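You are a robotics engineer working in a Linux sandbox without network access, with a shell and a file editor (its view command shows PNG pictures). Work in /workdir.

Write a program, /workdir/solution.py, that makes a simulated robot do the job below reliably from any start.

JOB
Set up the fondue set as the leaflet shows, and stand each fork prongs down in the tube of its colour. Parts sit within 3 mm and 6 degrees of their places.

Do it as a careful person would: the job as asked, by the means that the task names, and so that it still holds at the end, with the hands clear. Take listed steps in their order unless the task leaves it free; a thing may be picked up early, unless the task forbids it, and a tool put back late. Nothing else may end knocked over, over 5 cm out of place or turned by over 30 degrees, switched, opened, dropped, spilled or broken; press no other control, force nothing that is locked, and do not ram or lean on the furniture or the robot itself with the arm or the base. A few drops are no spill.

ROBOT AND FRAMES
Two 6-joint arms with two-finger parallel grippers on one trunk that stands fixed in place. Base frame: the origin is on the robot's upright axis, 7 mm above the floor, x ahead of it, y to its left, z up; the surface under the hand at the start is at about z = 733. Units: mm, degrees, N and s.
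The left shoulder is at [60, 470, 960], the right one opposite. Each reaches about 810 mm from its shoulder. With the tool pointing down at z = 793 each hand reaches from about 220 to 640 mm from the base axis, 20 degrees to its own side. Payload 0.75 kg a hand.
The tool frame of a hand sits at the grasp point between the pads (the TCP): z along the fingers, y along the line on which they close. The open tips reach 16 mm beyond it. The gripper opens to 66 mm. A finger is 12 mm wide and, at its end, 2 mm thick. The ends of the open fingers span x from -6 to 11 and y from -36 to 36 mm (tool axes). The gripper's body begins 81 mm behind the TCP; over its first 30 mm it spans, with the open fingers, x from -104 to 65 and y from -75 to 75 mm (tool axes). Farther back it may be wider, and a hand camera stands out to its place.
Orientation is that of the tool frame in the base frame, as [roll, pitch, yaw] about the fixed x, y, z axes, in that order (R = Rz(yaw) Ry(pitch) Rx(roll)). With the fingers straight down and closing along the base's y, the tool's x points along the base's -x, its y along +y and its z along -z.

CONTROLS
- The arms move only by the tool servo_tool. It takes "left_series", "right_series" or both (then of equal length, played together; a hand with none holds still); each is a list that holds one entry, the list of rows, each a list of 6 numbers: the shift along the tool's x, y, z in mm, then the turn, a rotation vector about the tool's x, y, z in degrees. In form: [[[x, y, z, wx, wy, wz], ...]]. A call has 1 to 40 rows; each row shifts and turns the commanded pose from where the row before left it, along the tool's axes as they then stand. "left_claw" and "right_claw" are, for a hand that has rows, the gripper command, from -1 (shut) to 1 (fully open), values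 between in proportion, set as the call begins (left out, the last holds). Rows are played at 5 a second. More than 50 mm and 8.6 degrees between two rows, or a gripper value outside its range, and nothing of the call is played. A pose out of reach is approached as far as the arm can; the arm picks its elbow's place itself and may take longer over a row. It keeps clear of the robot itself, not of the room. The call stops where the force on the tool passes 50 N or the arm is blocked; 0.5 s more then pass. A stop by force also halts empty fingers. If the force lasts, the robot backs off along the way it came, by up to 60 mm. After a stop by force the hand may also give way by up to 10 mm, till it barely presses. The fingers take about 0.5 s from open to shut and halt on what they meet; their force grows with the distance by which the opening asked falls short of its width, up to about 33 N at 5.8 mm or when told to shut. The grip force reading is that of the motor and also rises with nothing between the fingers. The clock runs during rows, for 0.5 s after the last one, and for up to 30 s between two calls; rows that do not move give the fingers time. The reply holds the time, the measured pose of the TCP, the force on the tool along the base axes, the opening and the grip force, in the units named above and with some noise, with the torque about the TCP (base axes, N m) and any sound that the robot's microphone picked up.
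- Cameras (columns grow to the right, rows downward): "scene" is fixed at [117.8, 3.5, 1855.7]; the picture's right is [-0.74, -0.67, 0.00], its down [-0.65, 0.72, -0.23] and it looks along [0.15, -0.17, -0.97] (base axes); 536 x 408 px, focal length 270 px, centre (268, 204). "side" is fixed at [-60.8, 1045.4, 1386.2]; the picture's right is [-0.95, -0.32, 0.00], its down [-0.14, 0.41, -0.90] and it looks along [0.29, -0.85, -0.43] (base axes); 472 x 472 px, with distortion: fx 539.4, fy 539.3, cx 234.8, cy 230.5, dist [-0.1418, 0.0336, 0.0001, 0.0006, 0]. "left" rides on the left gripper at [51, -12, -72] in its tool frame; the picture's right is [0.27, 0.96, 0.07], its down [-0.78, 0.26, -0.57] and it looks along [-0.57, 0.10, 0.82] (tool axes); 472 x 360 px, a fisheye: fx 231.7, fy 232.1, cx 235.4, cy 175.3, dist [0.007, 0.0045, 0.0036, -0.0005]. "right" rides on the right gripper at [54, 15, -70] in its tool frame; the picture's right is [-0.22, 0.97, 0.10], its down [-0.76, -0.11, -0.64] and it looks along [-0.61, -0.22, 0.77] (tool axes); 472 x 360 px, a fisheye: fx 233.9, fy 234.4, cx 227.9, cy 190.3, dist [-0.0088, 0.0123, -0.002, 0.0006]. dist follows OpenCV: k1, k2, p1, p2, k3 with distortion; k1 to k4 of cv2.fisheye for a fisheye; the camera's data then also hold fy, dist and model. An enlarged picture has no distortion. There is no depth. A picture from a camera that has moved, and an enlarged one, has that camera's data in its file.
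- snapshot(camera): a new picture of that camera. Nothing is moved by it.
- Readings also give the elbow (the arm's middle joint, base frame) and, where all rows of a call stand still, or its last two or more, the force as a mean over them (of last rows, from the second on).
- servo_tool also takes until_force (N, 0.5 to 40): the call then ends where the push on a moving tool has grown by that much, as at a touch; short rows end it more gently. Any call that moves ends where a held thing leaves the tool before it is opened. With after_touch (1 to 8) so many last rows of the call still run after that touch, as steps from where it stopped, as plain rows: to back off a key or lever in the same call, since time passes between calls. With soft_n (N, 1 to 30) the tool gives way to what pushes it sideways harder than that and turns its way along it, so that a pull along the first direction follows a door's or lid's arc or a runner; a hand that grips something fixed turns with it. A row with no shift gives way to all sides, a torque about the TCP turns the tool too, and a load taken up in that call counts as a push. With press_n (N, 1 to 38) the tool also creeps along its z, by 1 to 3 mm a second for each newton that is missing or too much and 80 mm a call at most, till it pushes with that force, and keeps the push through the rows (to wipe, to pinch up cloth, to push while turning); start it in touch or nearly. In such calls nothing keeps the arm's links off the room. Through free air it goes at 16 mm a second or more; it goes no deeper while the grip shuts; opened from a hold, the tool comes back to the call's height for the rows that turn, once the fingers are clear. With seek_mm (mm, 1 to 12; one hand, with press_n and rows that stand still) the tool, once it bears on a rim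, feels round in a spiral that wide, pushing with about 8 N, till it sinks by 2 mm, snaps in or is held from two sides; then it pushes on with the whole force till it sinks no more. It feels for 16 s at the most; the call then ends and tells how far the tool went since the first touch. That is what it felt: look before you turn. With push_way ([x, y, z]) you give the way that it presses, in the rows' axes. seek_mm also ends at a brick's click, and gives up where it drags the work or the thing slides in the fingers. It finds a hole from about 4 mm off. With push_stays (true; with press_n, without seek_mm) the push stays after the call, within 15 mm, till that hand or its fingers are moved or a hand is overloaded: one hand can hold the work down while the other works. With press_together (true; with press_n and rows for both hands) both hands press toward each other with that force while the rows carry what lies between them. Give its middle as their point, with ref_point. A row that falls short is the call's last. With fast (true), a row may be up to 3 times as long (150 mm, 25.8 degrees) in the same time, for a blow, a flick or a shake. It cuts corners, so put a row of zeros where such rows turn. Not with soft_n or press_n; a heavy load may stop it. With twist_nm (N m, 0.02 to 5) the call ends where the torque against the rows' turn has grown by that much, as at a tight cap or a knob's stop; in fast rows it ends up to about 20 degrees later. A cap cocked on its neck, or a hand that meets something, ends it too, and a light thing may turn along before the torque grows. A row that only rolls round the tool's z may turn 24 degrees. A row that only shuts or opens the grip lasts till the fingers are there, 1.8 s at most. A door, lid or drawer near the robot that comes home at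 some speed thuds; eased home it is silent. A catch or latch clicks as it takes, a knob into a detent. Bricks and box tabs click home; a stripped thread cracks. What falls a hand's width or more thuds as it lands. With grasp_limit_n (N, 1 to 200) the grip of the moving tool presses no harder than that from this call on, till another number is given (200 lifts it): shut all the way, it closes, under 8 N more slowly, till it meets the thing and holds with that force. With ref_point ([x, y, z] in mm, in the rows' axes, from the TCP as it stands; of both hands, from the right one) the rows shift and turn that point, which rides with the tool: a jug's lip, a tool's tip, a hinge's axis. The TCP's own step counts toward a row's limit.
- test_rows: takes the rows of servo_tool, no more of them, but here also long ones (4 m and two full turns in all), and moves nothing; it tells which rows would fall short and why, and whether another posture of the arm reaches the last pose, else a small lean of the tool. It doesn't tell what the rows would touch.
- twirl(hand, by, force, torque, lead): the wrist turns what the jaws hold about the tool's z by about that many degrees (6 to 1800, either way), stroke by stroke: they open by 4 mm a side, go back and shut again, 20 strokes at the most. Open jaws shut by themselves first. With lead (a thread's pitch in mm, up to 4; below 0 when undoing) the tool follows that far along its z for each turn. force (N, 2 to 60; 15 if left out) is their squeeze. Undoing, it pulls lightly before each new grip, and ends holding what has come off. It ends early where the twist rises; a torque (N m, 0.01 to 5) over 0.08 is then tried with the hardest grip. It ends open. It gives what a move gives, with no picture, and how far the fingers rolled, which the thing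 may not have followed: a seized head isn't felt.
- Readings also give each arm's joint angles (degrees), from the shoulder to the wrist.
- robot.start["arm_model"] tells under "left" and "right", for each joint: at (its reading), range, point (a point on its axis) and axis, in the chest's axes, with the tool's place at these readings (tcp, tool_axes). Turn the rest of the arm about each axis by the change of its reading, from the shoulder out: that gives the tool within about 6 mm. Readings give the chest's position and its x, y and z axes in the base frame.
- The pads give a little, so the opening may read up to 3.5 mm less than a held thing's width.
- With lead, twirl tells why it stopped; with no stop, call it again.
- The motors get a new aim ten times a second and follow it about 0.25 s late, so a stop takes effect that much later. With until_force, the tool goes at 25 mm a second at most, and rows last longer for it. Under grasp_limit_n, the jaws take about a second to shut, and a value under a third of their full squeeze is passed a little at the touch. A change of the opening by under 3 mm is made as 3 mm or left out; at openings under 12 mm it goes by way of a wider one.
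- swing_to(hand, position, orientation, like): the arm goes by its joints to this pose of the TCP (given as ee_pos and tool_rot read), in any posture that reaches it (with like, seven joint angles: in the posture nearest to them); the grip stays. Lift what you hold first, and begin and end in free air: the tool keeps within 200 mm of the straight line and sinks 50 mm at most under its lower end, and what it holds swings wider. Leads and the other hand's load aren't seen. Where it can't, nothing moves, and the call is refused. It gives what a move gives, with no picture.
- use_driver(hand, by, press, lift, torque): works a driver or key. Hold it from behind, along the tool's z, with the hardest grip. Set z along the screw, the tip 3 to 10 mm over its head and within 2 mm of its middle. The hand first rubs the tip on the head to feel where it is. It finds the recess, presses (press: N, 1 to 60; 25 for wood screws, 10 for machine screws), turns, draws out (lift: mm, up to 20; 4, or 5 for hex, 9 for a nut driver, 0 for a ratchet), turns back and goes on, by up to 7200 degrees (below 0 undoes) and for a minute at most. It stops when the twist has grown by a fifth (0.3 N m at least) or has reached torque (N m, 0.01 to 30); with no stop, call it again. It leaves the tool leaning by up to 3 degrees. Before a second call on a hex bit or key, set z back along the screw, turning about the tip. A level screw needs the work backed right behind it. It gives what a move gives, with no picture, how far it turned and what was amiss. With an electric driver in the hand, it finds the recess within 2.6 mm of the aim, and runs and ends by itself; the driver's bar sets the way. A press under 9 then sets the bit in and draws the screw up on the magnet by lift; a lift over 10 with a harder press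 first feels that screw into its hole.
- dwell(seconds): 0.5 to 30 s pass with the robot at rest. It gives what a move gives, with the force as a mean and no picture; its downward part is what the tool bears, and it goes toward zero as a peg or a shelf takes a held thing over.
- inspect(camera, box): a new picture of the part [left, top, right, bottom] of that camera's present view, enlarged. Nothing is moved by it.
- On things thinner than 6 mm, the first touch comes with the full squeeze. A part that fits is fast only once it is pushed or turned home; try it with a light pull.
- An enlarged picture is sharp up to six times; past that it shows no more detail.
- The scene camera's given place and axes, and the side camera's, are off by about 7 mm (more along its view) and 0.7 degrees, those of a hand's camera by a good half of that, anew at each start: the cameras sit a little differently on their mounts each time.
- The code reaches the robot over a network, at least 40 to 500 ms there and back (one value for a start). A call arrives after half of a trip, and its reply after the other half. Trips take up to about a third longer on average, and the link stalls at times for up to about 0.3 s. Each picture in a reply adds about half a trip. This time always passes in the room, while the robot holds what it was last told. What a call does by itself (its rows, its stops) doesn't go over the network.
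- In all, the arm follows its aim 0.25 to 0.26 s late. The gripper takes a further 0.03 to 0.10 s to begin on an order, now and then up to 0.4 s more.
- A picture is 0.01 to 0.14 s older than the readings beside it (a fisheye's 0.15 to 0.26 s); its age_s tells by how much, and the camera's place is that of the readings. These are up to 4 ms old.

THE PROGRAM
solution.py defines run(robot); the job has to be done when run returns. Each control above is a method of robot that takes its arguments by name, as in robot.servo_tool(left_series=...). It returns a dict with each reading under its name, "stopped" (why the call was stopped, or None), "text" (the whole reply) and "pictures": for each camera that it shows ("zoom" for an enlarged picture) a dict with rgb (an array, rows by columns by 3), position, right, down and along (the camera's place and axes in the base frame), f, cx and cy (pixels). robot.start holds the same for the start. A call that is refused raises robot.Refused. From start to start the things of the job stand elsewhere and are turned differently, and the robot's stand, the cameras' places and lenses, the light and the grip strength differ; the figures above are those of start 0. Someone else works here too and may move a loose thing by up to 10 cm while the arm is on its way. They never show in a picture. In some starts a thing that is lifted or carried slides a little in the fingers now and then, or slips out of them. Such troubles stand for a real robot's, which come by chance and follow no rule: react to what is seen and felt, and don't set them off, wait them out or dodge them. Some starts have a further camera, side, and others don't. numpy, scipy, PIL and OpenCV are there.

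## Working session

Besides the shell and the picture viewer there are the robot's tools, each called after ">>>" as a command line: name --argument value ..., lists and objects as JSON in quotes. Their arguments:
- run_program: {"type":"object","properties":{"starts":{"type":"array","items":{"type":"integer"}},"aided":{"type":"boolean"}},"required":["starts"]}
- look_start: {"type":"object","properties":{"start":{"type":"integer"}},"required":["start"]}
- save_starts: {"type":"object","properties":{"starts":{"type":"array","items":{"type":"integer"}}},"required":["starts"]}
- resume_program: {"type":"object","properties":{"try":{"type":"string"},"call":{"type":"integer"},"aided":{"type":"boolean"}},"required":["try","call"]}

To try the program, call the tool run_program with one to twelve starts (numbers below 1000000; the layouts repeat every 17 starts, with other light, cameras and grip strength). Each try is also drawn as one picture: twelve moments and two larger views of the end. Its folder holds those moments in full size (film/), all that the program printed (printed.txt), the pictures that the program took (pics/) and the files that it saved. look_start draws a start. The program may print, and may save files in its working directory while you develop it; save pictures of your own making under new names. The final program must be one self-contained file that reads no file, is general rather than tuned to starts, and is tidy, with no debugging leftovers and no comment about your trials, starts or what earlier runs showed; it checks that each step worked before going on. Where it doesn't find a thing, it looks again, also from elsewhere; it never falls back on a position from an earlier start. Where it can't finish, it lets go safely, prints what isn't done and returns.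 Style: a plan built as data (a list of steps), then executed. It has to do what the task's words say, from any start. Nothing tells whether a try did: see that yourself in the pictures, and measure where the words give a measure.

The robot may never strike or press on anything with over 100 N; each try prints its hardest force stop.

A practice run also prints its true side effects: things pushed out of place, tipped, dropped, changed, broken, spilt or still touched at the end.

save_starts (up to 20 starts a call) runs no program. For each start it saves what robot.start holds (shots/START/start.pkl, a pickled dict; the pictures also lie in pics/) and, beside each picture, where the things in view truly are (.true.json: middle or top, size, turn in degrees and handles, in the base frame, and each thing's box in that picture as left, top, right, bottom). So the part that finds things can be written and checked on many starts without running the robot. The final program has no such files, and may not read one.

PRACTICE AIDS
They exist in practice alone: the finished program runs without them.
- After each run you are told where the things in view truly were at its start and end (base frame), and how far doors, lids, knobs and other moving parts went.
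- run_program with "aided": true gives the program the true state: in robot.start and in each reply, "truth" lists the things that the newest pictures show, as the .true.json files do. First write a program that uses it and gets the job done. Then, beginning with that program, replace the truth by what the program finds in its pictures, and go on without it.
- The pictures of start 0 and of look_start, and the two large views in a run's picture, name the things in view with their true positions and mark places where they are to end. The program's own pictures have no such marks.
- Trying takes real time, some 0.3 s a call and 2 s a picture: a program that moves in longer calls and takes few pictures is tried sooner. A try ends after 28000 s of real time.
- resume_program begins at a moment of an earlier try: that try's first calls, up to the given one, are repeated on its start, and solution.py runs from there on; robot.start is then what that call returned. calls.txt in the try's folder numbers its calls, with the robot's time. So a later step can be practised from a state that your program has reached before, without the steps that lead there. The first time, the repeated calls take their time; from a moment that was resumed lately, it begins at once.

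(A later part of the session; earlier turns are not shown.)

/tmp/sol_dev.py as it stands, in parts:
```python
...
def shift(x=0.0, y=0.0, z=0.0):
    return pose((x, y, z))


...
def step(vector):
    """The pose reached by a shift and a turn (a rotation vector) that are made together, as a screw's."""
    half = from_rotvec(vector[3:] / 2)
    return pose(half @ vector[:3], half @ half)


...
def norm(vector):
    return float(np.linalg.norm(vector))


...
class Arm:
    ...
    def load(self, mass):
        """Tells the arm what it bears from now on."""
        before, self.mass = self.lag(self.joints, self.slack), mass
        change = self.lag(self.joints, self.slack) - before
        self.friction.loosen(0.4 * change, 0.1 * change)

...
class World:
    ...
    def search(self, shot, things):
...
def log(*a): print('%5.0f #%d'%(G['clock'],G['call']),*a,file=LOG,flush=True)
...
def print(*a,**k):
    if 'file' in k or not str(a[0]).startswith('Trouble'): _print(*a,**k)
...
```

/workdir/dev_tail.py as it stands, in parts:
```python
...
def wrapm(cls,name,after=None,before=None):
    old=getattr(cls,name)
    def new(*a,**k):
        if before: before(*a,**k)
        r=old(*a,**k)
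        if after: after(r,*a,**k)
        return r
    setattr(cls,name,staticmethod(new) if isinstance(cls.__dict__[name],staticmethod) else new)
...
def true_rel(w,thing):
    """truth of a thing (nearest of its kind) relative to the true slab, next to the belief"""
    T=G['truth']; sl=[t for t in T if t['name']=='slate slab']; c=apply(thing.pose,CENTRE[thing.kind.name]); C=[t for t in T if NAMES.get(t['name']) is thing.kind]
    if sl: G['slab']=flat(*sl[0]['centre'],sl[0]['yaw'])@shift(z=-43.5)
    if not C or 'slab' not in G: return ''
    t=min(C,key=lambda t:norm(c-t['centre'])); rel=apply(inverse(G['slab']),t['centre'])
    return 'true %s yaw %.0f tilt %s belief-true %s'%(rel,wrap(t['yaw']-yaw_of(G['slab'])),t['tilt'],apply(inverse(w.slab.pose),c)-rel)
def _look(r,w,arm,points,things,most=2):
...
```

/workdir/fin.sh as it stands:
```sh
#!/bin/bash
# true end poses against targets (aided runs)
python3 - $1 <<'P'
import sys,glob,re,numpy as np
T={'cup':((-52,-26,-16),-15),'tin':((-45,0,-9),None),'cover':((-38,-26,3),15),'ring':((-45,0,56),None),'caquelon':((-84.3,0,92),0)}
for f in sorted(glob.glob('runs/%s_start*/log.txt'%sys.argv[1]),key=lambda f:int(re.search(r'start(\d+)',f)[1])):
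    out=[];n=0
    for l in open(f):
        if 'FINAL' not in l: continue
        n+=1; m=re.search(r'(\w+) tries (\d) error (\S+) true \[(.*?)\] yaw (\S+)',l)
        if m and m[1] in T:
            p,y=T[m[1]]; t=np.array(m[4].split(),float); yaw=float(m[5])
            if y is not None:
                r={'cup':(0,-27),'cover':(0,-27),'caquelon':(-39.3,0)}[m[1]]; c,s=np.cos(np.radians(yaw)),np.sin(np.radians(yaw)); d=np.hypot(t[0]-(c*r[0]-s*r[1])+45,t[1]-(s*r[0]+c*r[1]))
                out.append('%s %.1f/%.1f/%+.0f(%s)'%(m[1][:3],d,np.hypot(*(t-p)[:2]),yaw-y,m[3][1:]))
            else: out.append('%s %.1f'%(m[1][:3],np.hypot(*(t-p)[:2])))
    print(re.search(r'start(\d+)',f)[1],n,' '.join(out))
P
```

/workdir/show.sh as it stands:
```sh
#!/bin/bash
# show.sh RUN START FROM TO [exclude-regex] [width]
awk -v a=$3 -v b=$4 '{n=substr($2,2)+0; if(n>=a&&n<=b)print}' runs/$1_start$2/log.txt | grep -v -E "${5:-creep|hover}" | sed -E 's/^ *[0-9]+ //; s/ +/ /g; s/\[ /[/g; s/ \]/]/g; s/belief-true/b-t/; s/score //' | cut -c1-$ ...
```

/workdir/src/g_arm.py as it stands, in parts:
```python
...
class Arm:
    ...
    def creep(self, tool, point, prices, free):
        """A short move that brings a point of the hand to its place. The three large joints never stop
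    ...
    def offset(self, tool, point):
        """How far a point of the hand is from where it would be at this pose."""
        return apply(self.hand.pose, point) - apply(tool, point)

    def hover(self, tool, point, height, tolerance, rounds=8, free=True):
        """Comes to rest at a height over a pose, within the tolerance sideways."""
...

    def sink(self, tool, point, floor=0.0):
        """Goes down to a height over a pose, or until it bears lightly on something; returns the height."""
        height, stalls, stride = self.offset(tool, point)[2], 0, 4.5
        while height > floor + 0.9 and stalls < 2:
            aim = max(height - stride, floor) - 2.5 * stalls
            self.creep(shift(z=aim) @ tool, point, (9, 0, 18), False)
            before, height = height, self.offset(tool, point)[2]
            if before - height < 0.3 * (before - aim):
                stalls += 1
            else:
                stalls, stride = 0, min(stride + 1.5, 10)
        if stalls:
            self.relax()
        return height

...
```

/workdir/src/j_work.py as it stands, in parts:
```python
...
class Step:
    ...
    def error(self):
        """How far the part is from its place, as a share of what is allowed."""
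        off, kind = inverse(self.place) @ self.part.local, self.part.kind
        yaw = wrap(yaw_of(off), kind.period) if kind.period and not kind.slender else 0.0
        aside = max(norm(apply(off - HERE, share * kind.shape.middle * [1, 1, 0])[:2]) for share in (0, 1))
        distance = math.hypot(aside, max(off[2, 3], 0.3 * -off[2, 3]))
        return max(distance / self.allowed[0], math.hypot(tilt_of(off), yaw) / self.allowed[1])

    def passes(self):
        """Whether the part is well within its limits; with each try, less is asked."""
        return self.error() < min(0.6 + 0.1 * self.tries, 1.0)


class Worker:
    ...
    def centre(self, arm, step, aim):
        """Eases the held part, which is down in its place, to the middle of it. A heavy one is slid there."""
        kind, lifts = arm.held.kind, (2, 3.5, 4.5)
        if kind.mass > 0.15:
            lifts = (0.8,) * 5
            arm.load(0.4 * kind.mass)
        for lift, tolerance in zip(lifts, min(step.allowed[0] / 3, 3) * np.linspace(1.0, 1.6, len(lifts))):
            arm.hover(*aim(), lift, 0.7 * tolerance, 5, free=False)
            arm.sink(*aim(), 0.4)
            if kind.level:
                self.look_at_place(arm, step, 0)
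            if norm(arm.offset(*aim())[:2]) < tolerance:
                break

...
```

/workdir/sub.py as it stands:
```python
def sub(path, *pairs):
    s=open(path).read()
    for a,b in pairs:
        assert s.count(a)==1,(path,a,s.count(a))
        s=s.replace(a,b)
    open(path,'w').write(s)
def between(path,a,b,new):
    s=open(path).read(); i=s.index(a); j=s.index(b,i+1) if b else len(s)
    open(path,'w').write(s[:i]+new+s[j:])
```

```bash
cd /workdir && ./show.sh 042 61 630 723 "creep|slab 0|tilt 0.. true \[-0" 140 | grep -v "ring 0" | head -70
```

```text
#630 pic 163 caquelon 0.58 len 221 d [1.9 -5.2 -3.9 0.2 -2.8 3.5] 
#630 pic 164 caquelon 0.00 len 0 d [0. 0. 0. 0. 0. 0.] MISS
#630 caquelon tilt 3.2 true [185. -135. 73.5] yaw -109 tilt 3 b-t [-0.6 -1.5 0.5]
#632 travel right err [-2.9 -1. -3.9] q [40 37 68 -30 56 -107] open 4.1
#633 travel left err [1.4 -0.4 0.5] q [-20 33 83 -82 55 -13] open 38.2
#635 pic 165 slab 0.50 len 833 d [-0.1 -0.8 -0.3 -0.1 0. -0.] 
#635 slab tilt 0.1 true [0. 0. 43.5] yaw 0 tilt 0 b-t [0. -0. 0.]
#636 pic 166 slab 0.53 len 509 d [-0. -0. 0. -0. -0. 0.] 
#636 pic 166 caquelon 0.56 len 1052 d [-0.5 -0. -1.2 0.2 -0.5 0.7] 
#636 caquelon tilt 0.4 true [-83. -4. 161.5] yaw 1 tilt 1 b-t [-0.6 -0.2 0.7]
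#638 pic 167 slab 0.47 len 1035 d [-0.1 -0.4 -0. -0.1 0. -0.] 
#638 pic 168 slab 0.43 len 401 d [0. -0. 0. -0. -0. 0.] 
#638 pic 167 caquelon 0.62 len 548 d [0.3 -0.6 -0.7 -0.3 -0.5 -0.] 
#638 pic 168 caquelon 0.58 len 755 d [0.1 0. -0.1 0.3 -0.2 -0.5] 
#638 caquelon tilt 1.0 true [-83. -4. 161.5] yaw 1 tilt 1 b-t [-0.1 -0.2 -0.7]
#640 hover 14 [0.4 1.3 14.]
#642 pic 169 slab 0.53 len 587 d [-0. 0.1 -0. -0. 0. 0.] 
#642 pic 169 caquelon 0.56 len 1050 d [-0.2 0.4 0.3 -0.2 0.4 0.4] 
#642 caquelon tilt 0.2 true [-85. 1. 149.5] yaw 0 tilt 0 b-t [-0.9 -0.7 0.1]
#644 pic 170 slab 0.46 len 271 d [-0. -0.1 -0. -0. 0. -0.] 
#644 pic 171 slab 0.48 len 907 d [-0.1 -0.1 -0. -0. 0. 0.] 
#644 pic 170 caquelon 0.57 len 757 d [0. -0. -0.1 0. -0. -0.] 
#644 pic 171 caquelon 0.58 len 545 d [0. -0. -0. -0. -0. -0.] 
#644 caquelon tilt 0.2 true [-85. 1. 149.5] yaw 0 tilt 0 b-t [-0.7 -0.5 -0.2]
#650 hover 9.5 [-0. 0.5 10.]
#652 sink [-0.9 0.6 0.6]
#654 pic 172 slab 0.54 len 593 d [0. 0. -0. -0. 0. 0.] 
#654 pic 172 caquelon 0.62 len 1002 d [-0.3 0.1 0.1 0. 0.1 0.] 
#654 caquelon tilt 0.7 true [-85. 0. 135.5] yaw -1 tilt 1 b-t [-0.5 -0.8 -0.]
#656 pic 173 slab 0.45 len 182 d [-0.1 0.1 -0. 0. 0. 0.] 
#656 pic 174 slab 0.50 len 916 d [-0.1 0. 0. -0. 0. 0.] 
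#656 pic 173 caquelon 0.56 len 758 d [-0. 0. -0. 0. -0. -0.] 
#656 pic 174 caquelon 0.59 len 549 d [0. -0. 0. 0. 0. -0.] 
#656 caquelon tilt 0.7 true [-85. 0. 135.5] yaw -1 tilt 1 b-t [-0.5 -0.4 -0.3]
#656 entered True 0.9 1.1
#661 hover 0.8 [-1.9 1. -0.6]
#661 sink [-1.9 1. -0.6]
#663 pic 175 slab 0.56 len 596 d [-0. -0.1 -0. -0. 0. 0.] 
#663 pic 175 caquelon 0.58 len 1024 d [0. 0.4 1. 0.1 0.4 -0.2] 
#663 caquelon tilt 0.6 true [-85. -1. 135.5] yaw 0 tilt 1 b-t [-0.7 -0.6 -0.]
#665 pic 176 slab 0.44 len 175 d [-0. 0.1 0. 0. 0. -0.] 
#665 pic 177 slab 0.49 len 902 d [-0. 0. -0. 0. 0. -0.] 
#665 pic 176 caquelon 0.58 len 759 d [0.1 0.1 1.2 0.3 0.3 -0.4] 
#665 pic 177 caquelon 0.58 len 541 d [0. -0.1 0. 0.1 0. -0.] 
#665 caquelon tilt 0.3 true [-85. -1. 135.5] yaw 0 tilt 1 b-t [-0.4 0. 1.1]
#670 hover 0.8 [-1.9 2.1 1.1]
#670 sink [-1.9 2.1 1.1]
#672 pic 178 slab 0.54 len 577 d [-0. 0. -0.1 -0. 0. 0.] 
#672 pic 178 caquelon 0.59 len 1029 d [-0.6 0.1 -0.7 0. 0.2 0.5] 
#672 caquelon tilt 0.2 true [-87. -2. 135.5] yaw 1 tilt 1 b-t [-0.3 -0.5 0.]
#674 pic 179 slab 0.49 len 895 d [-0.1 -0.2 -0.1 -0. 0. -0.] 
#674 pic 180 slab 0.46 len 141 d [-0. 0. 0. 0. 0. -0.] 
#674 pic 179 caquelon 0.56 len 547 d [0. -0. 0. 0. 0. 0.] 
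#674 pic 180 caquelon 0.55 len 757 d [0. 0. 0. -0. -0. -0.1] 
#674 caquelon tilt 0.2 true [-87. -2. 135.5] yaw 1 tilt 1 b-t [-0.1 -0.3 -0.1]
#679 hover 0.8 [-2.1 0.5 -0.3]
#679 sink [-2.1 0.5 -0.3]
#681 pic 181 slab 0.53 len 550 d [-0. -0. -0. -0. 0. 0.] 
#681 pic 181 caquelon 0.59 len 948 d [-0.1 0.2 0.4 0.1 0.2 -0.1] 
#681 caquelon tilt 0.4 true [-85. -2. 135.5] yaw 0 tilt 0 b-t [-0.1 -0.2 -0.4]
#683 pic 182 slab 0.48 len 960 d [-0.2 -0.1 -0.1 -0. 0. -0.] 
#683 pic 183 slab 0.46 len 172 d [-0. -0. 0. 0. 0. -0.] 
#683 pic 182 caquelon 0.61 len 537 d [-0.1 0.1 0.9 -0.1 0.6 0.1] 
#683 pic 183 caquelon 0.58 len 758 d [0.3 -0.2 0.2 0.2 -0.4 -0.6] 
#683 caquelon tilt 0.2 true [-85. -2. 135.5] yaw 0 tilt 0 b-t [0.1 -0.2 0.5]
#688 hover 0.8 [-2.9 2.3 0.]
#688 sink [-2.9 2.3 0.]
#690 pic 184 slab 0.53 len 527 d [-0. 0. -0. -0. 0. 0.] 
#690 pic 184 caquelon 0.59 len 945 d [-0.5 0.4 -0.4 0.1 0.4 0.2] 
#690 caquelon tilt 0.2 true [-87. -3. 135.5] yaw 1 tilt 0 b-t [-0.2 -0.3 -0.5]
```

```bash
cd /workdir && ./show.sh 042 61 651 723 "slab 0|slab tilt|pic " 120 | cut -c1-110; python3 - <<'E'
import pickle,numpy as np
np.set_printoptions(precision=2,suppress=True,linewidth=200)
for m in pickle.load(open('/workdir/runs/042_start61/moves.pkl','rb')):
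    if 657<=m['call']<=679: print(m['call'],'want',m['goal']-m['q0'],'got',m['q']-m['q0'],'lead',m['cmd']-m['q'])
E
```

```text
#651 creep err [-0.3 1.8 2.4] 0.6 sl 0+0--+ open 4.3
#652 creep err [-0.9 0.6 -1.3] 1.1 sl 0+0-0+ open 4.3
#652 sink [-0.9 0.6 0.6]
#654 caquelon tilt 0.7 true [-85. 0. 135.5] yaw -1 tilt 1 b-t [-0.5 -0.8 -0.]
#656 caquelon tilt 0.7 true [-85. 0. 135.5] yaw -1 tilt 1 b-t [-0.5 -0.4 -0.3]
#656 entered True 0.9 1.1
#657 creep err [-2. 0.5 -1.] 1.1 sl --0+-- open 4.1
#658 creep err [-0.8 1.4 -0.7] 1.0 sl 000--+ open 4.1
#659 creep err [-1.3 0.2 -0.3] 1.2 sl 000-++ open 4.1
#660 creep err [-2.2 1.1 -0.6] 1.1 sl -00+-- open 4.1
#661 creep err [-1.9 1. -1.4] 1.0 sl 000--+ open 4.1
#661 hover 0.8 [-1.9 1. -0.6]
#661 sink [-1.9 1. -0.6]
#663 caquelon tilt 0.6 true [-85. -1. 135.5] yaw 0 tilt 1 b-t [-0.7 -0.6 -0.]
#665 caquelon tilt 0.3 true [-85. -1. 135.5] yaw 0 tilt 1 b-t [-0.4 0. 1.1]
#666 creep err [-1.7 0.9 -0.1] 0.5 sl 000-+- open 4.1
#667 creep err [-2.1 1.6 -0.2] 0.5 sl -00+-- open 4.0
#668 creep err [-2.2 2. 0.1] 0.6 sl 000-++ open 4.0
#669 creep err [-2.1 1.1 0.1] 0.8 sl 000-++ open 4.1
#670 creep err [-1.9 2.1 -0.] 0.6 sl -00+-- open 4.1
#670 hover 0.8 [-1.9 2.1 1.1]
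#670 sink [-1.9 2.1 1.1]
#672 caquelon tilt 0.2 true [-87. -2. 135.5] yaw 1 tilt 1 b-t [-0.3 -0.5 0.]
#674 caquelon tilt 0.2 true [-87. -2. 135.5] yaw 1 tilt 1 b-t [-0.1 -0.3 -0.1]
#675 creep err [-1.2 1.7 0.] 0.5 sl 000-++ open 4.1
#676 creep err [-1.5 1.7 -0.1] 0.3 sl 000-++ open 4.1
#677 creep err [-2.3 0.3 -0.5] 0.7 sl 000-++ open 4.0
#678 creep err [-2.1 0.5 -1.1] 0.7 sl 000--+ open 4.0
#679 creep err [-2.1 0.5 0.] 0.7 sl 000--+ open 4.0
#679 hover 0.8 [-2.1 0.5 -0.3]
#679 sink [-2.1 0.5 -0.3]
#681 caquelon tilt 0.4 true [-85. -2. 135.5] yaw 0 tilt 0 b-t [-0.1 -0.2 -0.4]
#683 caquelon tilt 0.2 true [-85. -2. 135.5] yaw 0 tilt 0 b-t [0.1 -0.2 0.5]
#684 creep err [-1.8 1.6 0.3] 0.2 sl -00+-- open 4.0
#685 creep err [-2.1 2.2 0.] 0.4 sl 000-++ open 4.0
#686 creep err [-2.1 2.7 -0.4] 0.4 sl -00+-- open 4.0
#687 creep err [-2.8 1.8 -0.4] 0.5 sl 000-++ open 4.0
#688 creep err [-2.9 2.3 -0.2] 0.6 sl -00+-- open 4.0
#688 hover 0.8 [-2.9 2.3 0.]
#688 sink [-2.9 2.3 0.]
#690 caquelon tilt 0.2 true [-87. -3. 135.5] yaw 1 tilt 0 b-t [-0.2 -0.3 -0.5]
#692 caquelon tilt 0.1 true [-87. -3. 135.5] yaw 1 tilt 0 b-t [0.1 -0.1 0.5]
#693 creep err [-2.3 2.8 0.2] 0.6 sl -00+-- open 4.0
#694 creep err [-2.1 2.8 0.1] 0.6 sl -00+-+ open 4.0
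#695 creep err [-1.9 1.8 0.] 0.3 sl 000-++ open 4.0
#696 creep err [-1.7 1.6 0.1] 0.4 sl 000-++ open 4.0
#697 creep err [-1.6 1.5 -0.] 0.4 sl 000-++ open 4.0
#697 hover 0.8 [-1.6 1.5 1.]
#697 sink [-1.6 1.5 1.]
#699 caquelon tilt 0.3 true [-86. -2. 135.5] yaw 1 tilt 0 b-t [-0.4 -0.2 -0.1]
#701 caquelon tilt 0.3 true [-86. -2. 135.5] yaw 1 tilt 0 b-t [0.1 -0.5 -0.1]
#702 grip 16.0 -> 16.0 0.1
#703 straight err [-1.4 1.1 2.2] 0.1 open 16.0
#705 caquelon tilt 0.2 true [-86. -2. 135.5] yaw 1 tilt 0 b-t [-0.8 -0.3 0.1]
#707 caquelon tilt 0.2 true [-86. -2. 135.5] yaw 1 tilt 0 b-t [-0.5 -0.2 -0.2]
#707 DONE caquelon error 0.95 [-2.2 -1.6 -0.2 0.2 0. 0.6] true [-86. -2. 135.5] yaw 1 tilt 0 b-t [-0.5 -0.2 -0
#720 travel right err [-1.6 2.2 -3.5] q [23 36 66 42 61 8] open 16.0
#722 caquelon tilt 0.1 true [-86. -2. 135.5] yaw 1 tilt 0 b-t [0.3 0.1 -0.2]
#722 DONE caquelon error 0.71 [-1.4 -1.6 -0.2 0.1 -0. 0.4] true [-86. -2. 135.5] yaw 1 tilt 0 b-t [0.3 0.1 -0.
657 want [-0.5  -0.11  0.    1.08 -0.5  -1.37] got [-0.23 -0.07  0.    0.96 -0.05 -1.31] lead [-0.05 -2.82 -1.06 -0.06 -0.49  0.45]
658 want [ 0.    0.    0.   -0.6  -0.16  0.68] got [ 0.12  0.12 -0.16 -0.58 -0.07  0.28] lead [ 0.29 -1.5  -0.89 -0.51 -0.13  1.07]
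659 want [ 0.    0.    0.   -0.23  0.21  0.59] got [ 0.01 -0.07  0.11 -0.08  0.21 -0.01] lead [ 0.4  -1.31 -1.17 -0.64  0.44  1.27]
660 want [-0.4   0.    0.    0.76 -0.57 -0.31] got [-0.18 -0.   -0.04  0.89 -0.25 -0.71] lead [-0.   -1.38 -1.01 -0.32 -0.36  0.91]
661 want [ 0.    0.    0.   -0.68 -0.02  0.94] got [ 0.03 -0.03  0.08 -0.27 -0.08  0.19] lead [ 0.38 -1.35 -1.14 -0.89  0.02  1.42]
666 want [ 0.    0.    0.   -0.45  0.05 -0.07] got [ 0.06 -0.06  0.08 -0.13  0.07 -0.29] lead [ 0.36 -1.32 -1.14 -0.8   0.42  0.73]
667 want [-0.32  0.    0.    0.31 -0.41 -0.42] got [-0.05 -0.04  0.08  0.23 -0.28 -0.4 ] lead [-0.06 -1.34 -1.14 -0.1  -0.17  0.49]
668 want [ 0.    0.    0.   -0.62  0.15  0.73] got [ 0.09  0.02 -0.01 -0.24 -0.02  0.04] lead [ 0.32 -1.4  -1.05 -0.86  0.61  1.36]
669 want [ 0.    0.    0.   -0.61  0.28  0.94] got [ 0.18  0.01  0.01 -0.59  0.43  0.73] lead [ 0.23 -1.39 -1.07 -0.51  0.29  0.88]
670 want [-0.52  0.    0.    0.78 -0.61 -0.6 ] got [-0.18  0.01 -0.04  0.47 -0.45 -0.66] lead [-0.13 -1.39 -1.02  0.13 -0.2   0.58]
675 want [ 0.    0.    0.   -0.42  0.56  1.07] got [ 0.13  0.01  0.   -0.4   0.43  0.75] lead [ 0.29 -1.39 -1.06 -0.5   0.57  0.99]
676 want [ 0.    0.    0.   -0.34  0.28  0.66] got [ 0.04 -0.06  0.16 -0.07 -0.06  0.29] lead [ 0.37 -1.32 -1.22 -0.76  0.79  1.04]
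677 want [ 0.    0.    0.   -0.46  0.24  0.6 ] got [ 0.1   0.01 -0.04 -0.16  0.56  0.16] lead [ 0.32 -1.39 -1.02 -0.78  0.12  1.1 ]
678 want [ 0.    0.    0.   -0.54 -0.18  0.67] got [ 0.    0.05 -0.12  0.02  0.06 -0.04] lead [ 0.41 -1.43 -0.94 -1.05 -0.27  1.38]
679 want [ 0.    0.    0.   -0.46 -0.08  0.59] got [0. 0. 0. 0. 0. 0.] lead [ 0.42 -1.38 -1.06 -0.95 -0.12  1.26]
```

```bash
cd /workdir && cat > t_ce.py <<'E'
import glob,re,sys,numpy as np
for name in sys.argv[2:]:
  print('==',name)
  for f in sorted(glob.glob('runs/%s_start*/log.txt'%sys.argv[1])):
    cur=None;out=[]
    for l in open(f):
        if ' MOVE ' in l: cur=[]; on=False
        if 'entered True' in l: on=True; cur.append('in %s'%l.split()[-1])
        elif cur is not None and on and (' sink ' in l or ' ease ' in l):
            v=np.array(re.search(r'\[(.*?)\]',l)[1].split(),float); cur.append('%s%.1f'%('e'*(' ease ' in l),np.hypot(*v[:2])))
        if 'DONE' in l and name in l:
            V=[np.array(x.split(),float) for x in re.findall(r'\[(.*?)\]',l)]
            t=V[0][:2]-V[2][:2] if len(V)>2 else V[0][:2]*0
            out.append(' '.join(cur or [])+' | done %.1f true %.1f'%(np.hypot(*V[0][:2]),np.hypot(*t))); cur=None
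    print(re.search(r'start(\d+)',f)[1],' || '.join(out),end=';  ')
  print()
E
python3 t_ce.py 042 cup tin cover ring caquelon; ./fin.sh 042
```

```text
== cup
52 in 0.5 0.6 | done 0.3 true 1.7;  53 in 0.8 0.1 | done 0.3 true 1.3;  54 in 0.1 1.9 | done 0.6 true 0.9;  55 in 0.5 0.1 | done 0.3 true 0.2;  56 in 1.0 0.7 | done 0.8 true 0.9;  57 in 1.7 0.7 | done 0.3 true 0.3;  58 in 0.5 0.7 0.9 | done 0.3 true 1.1;  59 in 0.5 0.5 | done 0.3 true 1.1;  60 in 0.5 0.2 | done 0.5 true 1.1;  61 in 0.2 0.9 | done 0.9 true 0.7;  62 in 0.8 0.4 | done 0.4 true 0.6;  63 in 1.0 0.4 | done 0.3 true 0.3;  
== tin
52 in 0.9 1.1 | done 2.3 true 2.1;  53 in 0.9 1.6 | done 1.5 true 1.9;  54 in 0.8 0.3 | done 0.8 true 1.0;  55 in 0.9 0.7 | done 0.1 true 0.6;  56 in 1.6 0.9 | done 1.0 true 1.4;  57 in 1.7 1.1 | done 1.4 true 1.6;  58 in 0.8 0.7 | done 1.0 true 1.4;  59 in 0.9 1.0 | done 1.9 true 1.8;  60 in 0.5 1.2 | done 1.5 true 2.0;  61 in 1.2 1.1 | done 1.4 true 0.7;  62 in 0.1 1.5 | done 1.4 true 1.0;  63 in 0.3 0.9 | done 1.2 true 0.8;  
== cover
52 in 1.8 1.1 | done 1.7 true 2.5;  53 in 0.9 0.8 0.5 | done 1.5 true 2.3 || in 1.5 0.8 0.6 | done 0.4 true 1.0;  54 in 0.6 0.2 | done 0.9 true 0.8;  55 in 1.1 0.6 | done 0.9 true 0.8;  56 in 1.7 0.2 | done 1.0 true 1.5;  57 in 1.5 1.4 1.4 0.9 | done 1.6 true 1.4;  58 in 1.0 1.2 1.0 2.0 | done 2.5 true 2.3 || in 1.3 1.1 1.1 | done 1.2 true 0.8 || in 0.7 0.6 | done 2.3 true 2.7;  59 in 2.0 0.4 | done 0.6 true 0.9;  60 in 0.5 0.4 | done 1.1 true 1.0;  61 in 0.8 0.5 | done 0.7 true 0.7;  62 in 1.0 1.5 | done 1.6 true 1.7;  63 in 1.3 1.3 0.7 | done 0.6 true 0.5;  
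== ring
52 in 0.4 0.9 | done 0.5 true 1.1;  53 in 1.1 0.7 | done 0.6 true 0.5;  54 in 0.8 0.4 | done 0.5 true 0.9;  55 in 0.8 0.4 | done 0.6 true 1.6;  56 in 0.2 0.6 | done 0.8 true 1.3;  57 in 0.6 0.3 | done 0.2 true 0.4;  58 in 0.9 0.7 | done 0.4 true 0.9;  59 in 0.8 0.5 | done 0.4 true 0.7;  60 in 0.7 1.6 1.8 0.7 | done 0.1 true 0.7;  61 in 1.0 0.6 | done 1.2 true 1.6;  62 in 0.4 0.1 | done 0.0 true 1.0;  63 in 0.5 1.1 | done 0.3 true 0.2;  
== caquelon
52 in 0.5 0.6 | done 1.0 true 1.2;  53 in 1.9 2.1 0.7 | done 1.4 true 1.1;  54 in 0.3 0.4 | done 0.2 true 0.2;  55 in 0.4 0.4 | done 0.1 true 0.9;  56 in 1.1 1.2 0.7 | done 0.1 true 0.6;  57 in 1.5 0.7 0.4 | done 0.7 true 0.4;  58 in 2.0 0.7 | done 0.6 true 1.0;  59 in 0.2 0.1 | done 0.6 true 0.6;  60 in 1.0 0.0 | done 0.9 true 0.7;  61 in 1.1 2.1 2.8 2.2 3.7 2.2 | done 2.7 true 2.2 ||  | done 2.1 true 2.4;  62 in 1.7 0.6 | done 0.6 true 2.3;  63 in 0.4 0.2 | done 0.2 true 0.7;  
52 12 cup 0.7/0.2/-2(.19) tin 1.8 cov 2.2/2.2/+0(.59) rin 1.1 caq 0.7/1.3/-1(.36)
53 12 cup 0.8/0.8/+0(.12) tin 0.2 cov 1.0/0.9/+0(.18) rin 0.9 caq 1.2/1.1/+1(.45)
54 12 cup 1.4/1.7/+1(.19) tin 0.9 cov 1.3/1.7/+1(.33) rin 0.9 caq 0.1/0.1/+0(.11)
55 12 cup 0.2/1.1/-2(.51) tin 0.7 cov 0.8/0.9/+0(.33) rin 1.5 caq 0.9/1.1/+1(.11)
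56 12 cup 1.1/1.5/-1(.41) tin 1.2 cov 1.6/1.7/+0(.36) rin 1.3 caq 0.6/0.6/+0(.07)
57 12 cup 1.0/1.1/+0(.26) tin 1.7 cov 2.1/2.1/+0(.65) rin 0.6 caq 0.4/0.4/+0(.21)
58 12 cup 0.9/0.9/+0(.33) tin 1.1 cov 2.0/1.9/+0(.76) rin 0.8 caq 0.5/1.0/+1(.23)
59 12 cup 1.0/1.0/+0(.17) tin 1.9 cov 0.7/1.1/+1(.24) rin 0.7 caq 0.8/0.8/+0(.22)
60 12 cup 0.6/0.5/+0(.33) tin 1.9 cov 1.1/1.1/+0(.38) rin 0.6 caq 0.5/0.4/-1(.31)
61 12 cup 0.7/1.4/+2(.37) tin 1.0 cov 1.2/1.4/+1(.26) rin 1.4 caq 2.9/3.4/+1(.73)
62 12 cup 1.5/1.4/+0(.23) tin 1.4 cov 2.3/2.2/+0(.51) rin 0.0 caq 0.7/0.7/+0(.20)
63 12 cup 0.5/0.5/+0(.12) tin 1.2 cov 0.5/0.6/+0(.22) rin 1.0 caq 0.6/0.6/+0(.08)
```

```bash
cd /workdir && for s in 58 52; do echo == $s; awk '/MOVE burner cover/{on=1} on&&/entered True/{p=1} p{print} /DONE/{p=0;on=0}' runs/042_start$s/log.txt | grep -v -E "creep|slab 0|slab tilt|cup 0|tin 0|MISS|hover" | sed -E 's/^ *[0-9]+ //; s/ +/ /g; s/\[ /[/g; s/ \]/]/g; s/belief-true/b-t/; s/score //; s/burner //' | grep -v "pic" | cut -c1-130; done
```

```text
== 58
#265 entered True 2.2 1.0
#271 sink [0.9 -0.8 0.4]
#273 cover tilt 0.4 true [-38.9 -23.4 48.5] yaw 14 tilt 0 b-t [0.9 -1. -1.3]
#275 cover tilt 0.2 true [-38.9 -23.4 48.5] yaw 14 tilt 0 b-t [0.5 -1. -1.3]
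#278 sink [1. 0.2 -0.9]
#280 cover tilt 0.3 true [-39.8 -23.7 47.5] yaw 15 tilt 0 b-t [1.2 -0.7 -1.4]
#282 cover tilt 0.3 true [-39.8 -23.7 47.5] yaw 15 tilt 0 b-t [0.9 -0.8 -1.2]
#293 sink [1.8 0.8 0.7]
#295 cover tilt 0.2 true [-40.5 -24.9 48.5] yaw 14 tilt 0 b-t [1. 0.9 -1.5]
#297 cover tilt 0.2 true [-40.5 -24.9 48.5] yaw 14 tilt 0 b-t [0.6 0.7 -1.4]
#298 grip 22.9 -> 23.0 0.1
#299 straight err [0. 1.6 1.3] 0.4 open 23.0
#301 cover tilt 0.0 true [-40.5 -24.9 46.5] yaw 14 tilt 0 b-t [0.7 0.8 -1.1]
#302 cover tilt 0.0 true [-40.5 -24.9 46.5] yaw 14 tilt 0 b-t [0.5 0.6 -0.9]
#302 DONE cover error 0.87 [-1.2 2.2 -0.9 -0. -0.1 -0.5] true [-40.5 -24.9 46.5] yaw 14 tilt 0 b-t [0.5 0.6 -0.9]
#356 entered True 0.9 1.3
#363 sink [0.4 1. -0.4]
#365 cover tilt 0.4 true [-39.5 -24.6 47.5] yaw 15 tilt 0 b-t [-0.1 -0.6 -1.4]
#367 cover tilt 0.3 true [-39.5 -24.6 47.5] yaw 15 tilt 0 b-t [-0.1 -0.5 -1.3]
#369 sink [-0.2 -1.1 -1.]
#371 cover tilt 0.3 true [-38.3 -25.3 46.5] yaw 14 tilt 0 b-t [0.4 0. -0.8]
#373 cover tilt 0.2 true [-38.3 -25.3 46.5] yaw 14 tilt 0 b-t [0.3 0.2 -0.7]
#374 grip 22.9 -> 23.0 0.0
#375 straight err [0. -0.1 -0.5] 0.2 open 23.0
#377 cover tilt 0.0 true [-38.3 -25.3 46.5] yaw 14 tilt 0 b-t [0.5 0.3 -1.]
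#378 cover tilt 0.0 true [-38.3 -25.3 46.5] yaw 14 tilt 0 b-t [0.4 0.3 -0.9]
#378 DONE cover error 0.38 [0.6 1. -0.9 -0. -0.1 -0.4] true [-38.3 -25.3 46.5] yaw 14 tilt 0 b-t [0.4 0.2 -0.9]
== 52
#213 entered True 1.9 1.8
#219 sink [-1. 0.4 0.1]
#221 cover tilt 0.7 true [-37.8 -28.8 47.5] yaw 15 tilt 1 b-t [-0.7 1.2 -0.7]
#223 cover tilt 0.6 true [-37.8 -28.8 47.5] yaw 15 tilt 1 b-t [-0.6 1.6 -1.1]
#224 grip 23.1 -> 23.1 0.1
#225 straight err [-1.1 0.4 0.6] 0.4 open 23.1
#227 cover tilt 0.1 true [-37.8 -28.8 46.5] yaw 15 tilt 0 b-t [-0.8 1.1 -1.2]
#228 cover tilt 0.3 true [-37.8 -28.8 46.5] yaw 15 tilt 0 b-t [-0.9 1.1 -1.1]
#228 DONE cover error 0.59 [-0.9 -1.4 -1.1 -0. -0.1 -0.5] true [-37.8 -28.8 46.5] yaw 15 tilt 0 b-t [-0.9 1.1 -1.1]
```

```bash
cd /workdir && grep -E "MOVE |DONE|TROUBLE|survey" runs/042_start58/log.txt | sed -E 's/^ *[0-9]+ //; s/ +/ /g; s/\[ /[/g; s/ \]/]/g; s/belief-true/b-t/; s/burner //; s/leaf.*bloc//' | cut -c1-150 | sed -n 2,16p; ./show.sh 042 58 392 440 "creep|slab 0|slab tilt|MISS" 130 | head -30
```

```text
#68 survey slab 0.66/3303,  0.85/471, cove 0.85/777, cup 0.74/655, tin 0.85/447, red 0.77/568, yell 0.80/630, gree 0.73/560, blue 0.76/569, leg 0.69/7
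#68 MOVE cup right cost 17.2 grasp 61 final real 167
#124 DONE cup error 0.14 [-0.2 0.2 -1. -0.1 -0. 0.2] true [-52.8 -25.6 28.5] yaw -15 tilt 0 b-t [0.8 -0.3 -1.4]
#139 survey slab 0.67/3004,  0.85/471, cove 0.85/777, cup* 0.74/576, tin 0.85/447, red 0.77/568, yell 0.81/630, gree 0.73/560, blue 0.76/569, leg 0.72
#139 MOVE fuel tin right cost 6.8 grasp 0 final real 263
#181 DONE fuel tin error 0.18 [1. -0.1 -0.7 -0.2 0.3 150.1] true [-44.6 2.1 35.5] yaw 50 tilt 0 b-t [-0.1 -1. -1.2]
#196 survey slab 0.67/2992,  0.85/471, cove 0.85/777, cup* 0.72/449, tin* 0.69/369, red 0.77/568, yell 0.79/630, gree 0.73/560, blue 0.75/569, leg 0.5
#196 MOVE cover right cost 7.3 grasp 1 [419. -221.3 748.1] real 342
#232 MOVE cover right cost 2.1 grasp 8 final real 383
#302 DONE cover error 0.87 [-1.2 2.2 -0.9 -0. -0.1 -0.5] true [-40.5 -24.9 46.5] yaw 14 tilt 0 b-t [0.5 0.6 -0.9]
#317 survey slab 0.66/2945,  0.85/471, cove* 0.64/670, cup* 0.68/218, tin* 0.00/0, red 0.76/568, yell 0.79/630, gree 0.73/560, blue 0.76/569, leg 0.66
#321 MOVE cover right cost 2.2 grasp 8 final real 512
#378 DONE cover error 0.38 [0.6 1. -0.9 -0. -0.1 -0.4] true [-38.3 -25.3 46.5] yaw 14 tilt 0 b-t [0.4 0.2 -0.9]
#393 survey slab 0.65/2957,  0.85/471, cove* 0.66/711, cup* 0.71/139, tin* 0.00/0, red 0.76/568, yell 0.79/630, gree 0.73/560, blue 0.75/569, leg 0.60
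#393 MOVE stove leg right cost 13.1 grasp 21 final real 605
#393 MOVE stove leg right cost 13.1 grasp 21 final real 605
#394 travel right err [-1.3 -0.3 -1.] q [38 36 95 -40 93 -34] open 25.9
#396 pic 102 leg block 0.81 len 118 d [-0.2 1.4 -0.3 0.2 -0. 0.1] 
#396 pic 102 stove leg 0.75 len 89 d [-0. 0.2 0.1 -0.5 0.1 0.] 
#396 stove leg tilt 0.2 true [276. -157.2 49.5] yaw -65 tilt 0 b-t [1.6 2.9 0.6]
#398 hover 13 [-0. 0.3 13.3]
#400 pic 103 leg block 0.81 len 42 d [-0.2 0. -0. -0. -0. -0.] 
#400 pic 103 stove leg 0.83 len 97 d [-0. -0. 0.2 0. -0. 0.] 
#400 stove leg tilt 0.2 true [276. -157.2 49.5] yaw -65 tilt 0 b-t [1.5 2.8 0.7]
#401 hover 4 [-0.5 -0.2 4.5]
#402 sink [-0.6 -0.5 -0.7]
#403 grip 0 -> 10.6 25.6
#404 straight err [0.6 0. -0.6] 0.2 open 10.6
#406 pic 104 stove leg 0.74 len 72 d [0.3 -0.2 0.3 -0.3 0.1 0.] 
#406 stove leg tilt 0.4 true [275.7 -156.2 94.5] yaw -65 tilt 0 b-t [1.4 2.6 0.6]
#407 travel right err [2.5 0. 2.1] q [33 54 54 -45 23 -130] open 10.6
#408 travel left err [0.1 -0.4 0.7] q [-32 42 63 -44 35 22] open 65.9
#410 pic 105 slab 0.65 len 1124 d [0.5 -0.1 -0.2 0.1 -0.1 -0.1] 
#411 pic 106 slab 0.65 len 758 d [0.1 0.2 -0.1 0.1 -0.1 -0.] 
#411 pic 106 stove leg 0.87 len 150 d [-0.3 0.2 0.6 -0. 0.5 -0.] 
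#411 stove leg tilt 0.8 true [-45.1 68.8 112.5] yaw 44 tilt 0 b-t [-0.7 0.1 -0.3]
#412 pic 107 stove leg 0.65 len 73 d [0. 0. -0.1 0. -0. -0.] 
#412 stove leg tilt 0.9 true [-45.1 68.8 112.5] yaw 44 tilt 0 b-t [-1.1 0.4 -0.1]
#415 hover 30 [0.5 -0.4 29.1]
#417 pic 108 slab 0.66 len 691 d [0.1 0. 0.1 0. -0. -0.] 
#417 pic 108 stove leg 0.85 len 154 d [-0.3 0.1 -0.2 0.1 0.1 -0.] 
#417 stove leg tilt 0.4 true [-44.5 66.9 91.5] yaw 44 tilt 1 b-t [-0.8 0.3 -1.1]
#418 pic 109 stove leg 0.62 len 73 d [0. -0. 0. -0. -0. 0.] 
#418 stove leg tilt 0.3 true [-44.5 66.9 91.5] yaw 44 tilt 1 b-t [-1.3 0.5 -0.8]
#426 hover 25.5 [0. 1. 26.6]
```

```bash
cd /workdir && grep -E "MOVE |DONE|TROUBLE|cove\* [0-9./]+ MOVED" runs/042_start58/log.txt | sed -E 's/^ *[0-9]+ //; s/ +/ /g; s/\[ /[/g; s/ \]/]/g; s/belief-true/b-t/; s/burner //; s/leaf.*bloc//' | cut -c1-130 | sed -n 10,22p;  grep -E "FINAL" runs/042_start58/log.txt | head -3| sed -E 's/ +/ /g'
```

```text
#393 MOVE stove leg right cost 13.1 grasp 21 final real 605
#444 DONE stove leg error 0.08 [-0.5 0.1 -0.5 0.1 0. -60.] true [-45.5 66.6 61.5] yaw 45 tilt 0 b-t [0. -0.4 -0.5]
#459 survey slab 0.62/2883,  0.86/471, cove* 0.68/685 MOVED 2.3 0.2, cup* 0.63/212 MOVED 0.1 1.0, tin* 0.00/0, red 0.76/568, yell 
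#462 DONE cover error 0.77 [-0.1 2.3 -0.9 -0. -0.1 -0.2] true [-39.8 -23.7 46.5] yaw 14 tilt 0 b-t [1. -0.2 -0.9]
#476 MOVE stove leg right cost 7.2 grasp 19 final real 705
#523 DONE stove leg error 0.06 [-0.1 0.4 -0.6 -0. -0. 120.4] true [-101.8 -33.1 61.5] yaw 56 tilt 0 b-t [-0.8 0.2 -0.6]
#538 MOVE stove leg right cost 0.6 grasp 4 final real 781
#596 DONE stove leg error 0.04 [-0. -0.2 -0.5 -0.3 -0. 134.9] true [12.7 -32.7 61.5] yaw -23 tilt 0 b-t [-0.6 -0.4 -0.5]
#611 MOVE iron ring left cost 80.4 grasp 30 [449. -46.3 741.9] real 872
#645 MOVE iron ring right cost 15.8 grasp 82 [422.8 -295.1 755.4] DRAG real 918
#672 MOVE iron ring right cost 7.2 grasp 52 final real 957
#725 DONE iron ring error 0.15 [-0.1 -0.4 -0.5 0.1 -0.1 -0.] true [-44.3 0.3 99.5] yaw 120 tilt 0 b-t [-0.9 -0.7 -0.5]
#740 MOVE caquelon right cost 16.2 grasp 390 [449. -196.3 766.7] real 1051
 1818 #1267 FINAL burner cup tries 1 error 0.33 true [-52.7 -25.5 28.5] yaw -15 tilt 0 belief-true [-0.5 0.2 -1.4]
 1818 #1267 FINAL fuel tin tries 1 error 0.28 true [-45.5 1. 35.5] yaw 52 tilt 0 belief-true [-0.6 0.3 -1.3]
 1818 #1267 FINAL burner cover tries 3 error 0.76 true [-38.4 -24.1 46.5] yaw 15 tilt 0 belief-true [-0.3 0.1 -0.9]
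```

```bash
cd /workdir && python3 - <<'E'
from sub import sub
sub('src/g_arm.py',('''    def sink(self, tool, point, floor=0.0):''','''    def ease(self, tool, point, tolerance):
        """Slides a load along what it rests on: the aim leads by more and more until friction gives way."""
        aim = self.hand.pose
        for _ in range(6):
            off = self.offset(tool, point)[:2]
            if norm(off) < tolerance or norm(self.offset(aim, point)) > 5:
                break
            aim = shift(*-0.75 * off) @ aim
            self.creep(aim, point, (0, 1000, 1000), False)

    def sink(self, tool, point, floor=0.0):'''))
sub('src/j_work.py',('''        kind, lifts = arm.held.kind, (2, 3.5, 4.5)
        if kind.mass > 0.15:
            lifts = (0.8,) * 5
            arm.load(0.4 * kind.mass)
        for lift, tolerance in zip(lifts, min(step.allowed[0] / 3, 3) * np.linspace(1.0, 1.6, len(lifts))):
            arm.hover(*aim(), lift, 0.7 * tolerance, 5, free=False)
            arm.sink(*aim(), 0.4)
''','''        kind = arm.held.kind
        for lift, tolerance in zip((2, 3.5, 4.5), min(step.allowed[0] / 3, 3) * np.array([1.0, 1.3, 1.6])):
            if kind.mass > 0.15:
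                arm.load(0.4 * kind.mass)
                arm.ease(*aim(), 0.7 * tolerance)
            else:
                arm.hover(*aim(), lift, 0.7 * tolerance, 5, free=False)
            arm.sink(*aim(), 0.4)
'''),('''        return self.error() < min(0.6 + 0.1 * self.tries, 1.0)''','''        return self.error() < 0.6 + 0.05 * self.tries'''))
E
cat x_pot.py x_8.py; cat >> dev_tail.py <<'E'
wrapm(Arm,'ease',lambda r,arm,tool,point,*a:log('   ease',arm.offset(tool,point)))
E
```

```text
_centre=Worker.centre
def centre(self,arm,step,aim):
    if arm.held.kind is not POT: return _centre(self,arm,step,aim)
    for k in range(9):
        mode='ABC'[k%3]; a=np.radians(40+120*(k//3)); offer=(2.5*np.cos(a),2.5*np.sin(a))
        arm.load(POT.mass); arm.hover(*aim(*offer),10,1.0); arm.sink(*aim(*offer),1); self.look_at_place(arm,step,0)
        e0=arm.offset(*aim()); n0=G['call']
        if mode=='A': _centre(self,arm,step,aim)
        else:
            arm.load(0.0 if mode=='B' else 0.4*POT.mass)
            for tol in (1.0,1.3,1.6):
                arm.hover(*aim(),0 if mode=='B' else 0.8,0.7*tol,5,free=False); arm.sink(*aim(),0.4); self.look_at_place(arm,step,0)
                if norm(arm.offset(*aim())[:2])<tol: break
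        e=arm.offset(*aim()); log('CENTRE',mode,'%.1f'%norm(e0[:2]),'%.1f'%norm(e[:2]),'%.1f'%e[2],'%.1f'%gap(arm.hand.pose,aim()[0])[1],G['call']-n0)
Worker.centre=centre
_mp=make_plan
def make_plan(w,t): return _mp(w,t)[:8]
_mp=make_plan
def make_plan(w,t): return _mp(w,t)[:8]
```

```bash
cd /workdir && cat > t_ss.py <<'E'
import glob,re,sys,collections,numpy as np
D=collections.defaultdict(list)
for r in sys.argv[1:]:
  for f in glob.glob('runs/%s_start*/log.txt'%r):
    for l in open(f):
        if ' survey ' in l:
            for n,s,L in re.findall(r'(\w+)\* ([\d.]+)/(\d+)',l):
                if int(L)>=40: D['fork' if n in('red','yell','gree','blue') else n].append((float(s),int(L),f[5:-8]))
for n,v in D.items():
    v.sort(); print(n,len(v),np.percentile([a[0] for a in v],[1,5,50]).round(2),v[:4])
E
python3 t_ss.py 042 041 040 039 038
```

```text
cup 281 [0.41 0.54 0.68] [(0.31, 61, '038_start49'), (0.32, 61, '038_start49'), (0.33, 61, '038_start49'), (0.43, 467, '042_start61')]
tin 33 [0.58 0.6  0.74] [(0.57, 367, '041_start42'), (0.59, 370, '041_start48'), (0.6, 370, '038_start48'), (0.62, 370, '041_start48')]
cove 215 [0.21 0.52 0.66] [(0.11, 44, '038_start49'), (0.17, 331, '038_start49'), (0.17, 555, '038_start49'), (0.42, 665, '042_start53')]
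leg 262 [0.23 0.29 0.55] [(0.22, 45, '042_start61'), (0.22, 45, '042_start61'), (0.23, 45, '042_start61'), (0.23, 45, '042_start61')]
ring 109 [0.45 0.54 0.63] [(0.44, 507, '038_start45'), (0.45, 500, '041_start45'), (0.51, 515, '041_start48'), (0.53, 511, '038_start48')]
caqu 79 [0.58 0.59 0.68] [(0.58, 1319, '042_start59'), (0.58, 1319, '042_start59'), (0.58, 1319, '042_start59'), (0.59, 1319, '042_start59')]
fork 128 [0.04 0.11 0.69] [(0.03, 108, '042_start57'), (0.04, 224, '042_start61'), (0.04, 224, '042_start61'), (0.04, 224, '042_start61')]
```

```bash
cd /workdir && grep -E "survey|DONE|TROUBLE|FINAL.*(cover|cup)" runs/038_start49/log.txt | sed -E 's/^ *[0-9]+ //; s/ +/ /g; s/\[ /[/g; s/ \]/]/g; s/belief-true/b-t/; s/burner //; s/leaf.*bloc//' | cut -c1-125 | sed -n 5,32p
```

```text
#144 DONE cup error 0.27 [-0.7 0. -0.9 0.1 -0.2 -0.5] true [-53.6 -25.9 27.5] yaw -15 tilt 0 b-t [0.7 0.1 -0.5]
#159 survey slab 0.63/2986,  0.62/537, cove 0.80/788, cup* 0.67/561, tin 0.76/463, red 0.69/537, yell 0.69/537, gree 0.70/541
#211 DONE fuel tin error 0.22 [0.5 -1.2 -0.6 0.1 0.4 -59.6] true [-46. -1.8 34.5] yaw -26 tilt 0 b-t [0.8 0.4 -0.1]
#226 survey slab 0.63/2978,  0.62/537, cove 0.80/789, cup* 0.48/471, tin* 0.74/366, red 0.70/537, yell 0.69/537, gree 0.70/54
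#302 DONE cover error 0.52 [-1.3 -0.9 -1. -0. -0. 0.5] true [-39.5 -27.7 46.5] yaw 16 tilt 0 b-t [0.7 0.5 -1.]
#316 survey slab 0.61/2891,  0.62/537, cove* 0.73/716, cup* 0.62/124, tin* 0.00/0, red 0.70/537, yell 0.70/537, gree 0.70/541
#364 DONE stove leg error 0.05 [-0.1 0.3 -0.3 0.2 0.3 -60.7] true [-45.1 65.2 61.5] yaw -161 tilt 0 b-t [0.4 0.9 -0.3]
#379 survey slab 0.59/2808,  0.64/537, cove* 0.74/712, cup* 0.61/124, tin* 0.00/0, red 0.69/537, yell 0.69/537, gree 0.70/541
#427 DONE stove leg error 0.04 [-0. -0.1 -0.8 0.1 -0. -60.3] true [-102.4 -33.8 61.5] yaw -78 tilt 0 b-t [0.1 0.7 -0.8]
#442 survey slab 0.59/2748,  0.61/537, cove* 0.73/712, cup* 0.60/124, tin* 0.00/0, red 0.69/537, yell 0.69/537, gree 0.70/541
#491 DONE stove leg error 0.05 [-0.2 0.2 -0.7 -0. -0.3 -45.5] true [11.6 -32.8 61.5] yaw -58 tilt 0 b-t [0.3 0.2 -0.7]
#506 survey slab 0.60/2681,  0.65/553, cove* 0.75/712, cup* 0.64/124, tin* 0.00/0, red 0.70/537, yell 0.69/537, gree 0.70/541
#577 DONE iron ring error 0.26 [0.7 -0.2 -0.6 -0.2 -0.1 119.9] true [-45. 0.2 99.5] yaw -120 tilt 0 b-t [0.5 0.3 -0.6]
#592 survey slab 0.57/2278,  0.64/553, cove* 0.17/555, cup* 0.31/61, tin* 0.00/0, red 0.70/537, yell 0.70/537, gree 0.69/541,
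#836 TROUBLE the right arm was stopped (stopped in row 6 (right hand): the force on the tool passed its limit at 50 N (the re
#840 TROUBLE the right arm was stopped (stopped in row 6 (right hand): the force on the tool passed its limit at 50 N (the re
#842 TROUBLE the right arm was stopped (stopped in row 6 (right hand): the force on the tool passed its limit at 50 N (the re
#844 TROUBLE the right arm was stopped (stopped in row 7 (right hand): the force on the tool passed its limit at 50 N (the re
#864 survey slab 0.58/2050,  0.65/553, cove* 0.17/331, cup* 0.32/61, tin* 0.00/0, red 0.70/537, yell 0.70/537, gree 0.69/541,
#1154 DONE caquelon error 0.23 [0.1 -0.7 -0.2 0. -0.1 0.3] true [-84. -1.5 135.5] yaw 1 tilt 0 b-t [-0.3 0.6 -0.2]
#1169 survey slab 0.57/2043,  0.64/553, cove* 0.11/44, cup* 0.33/61, tin* 0.00/0, red 0.69/537, yell 0.70/537, gree 0.69/541,
#1169 FINAL cup tries 2 error 0.30 true [-52.5 -26.9 27.5] yaw -18 tilt 0 b-t [-0.1 0.1 -0.4]
#1169 FINAL cover tries 1 error 0.52 true [-35.5 -27.6 46.5] yaw 17 tilt 0 b-t [-3.3 0.4 -1.]
```

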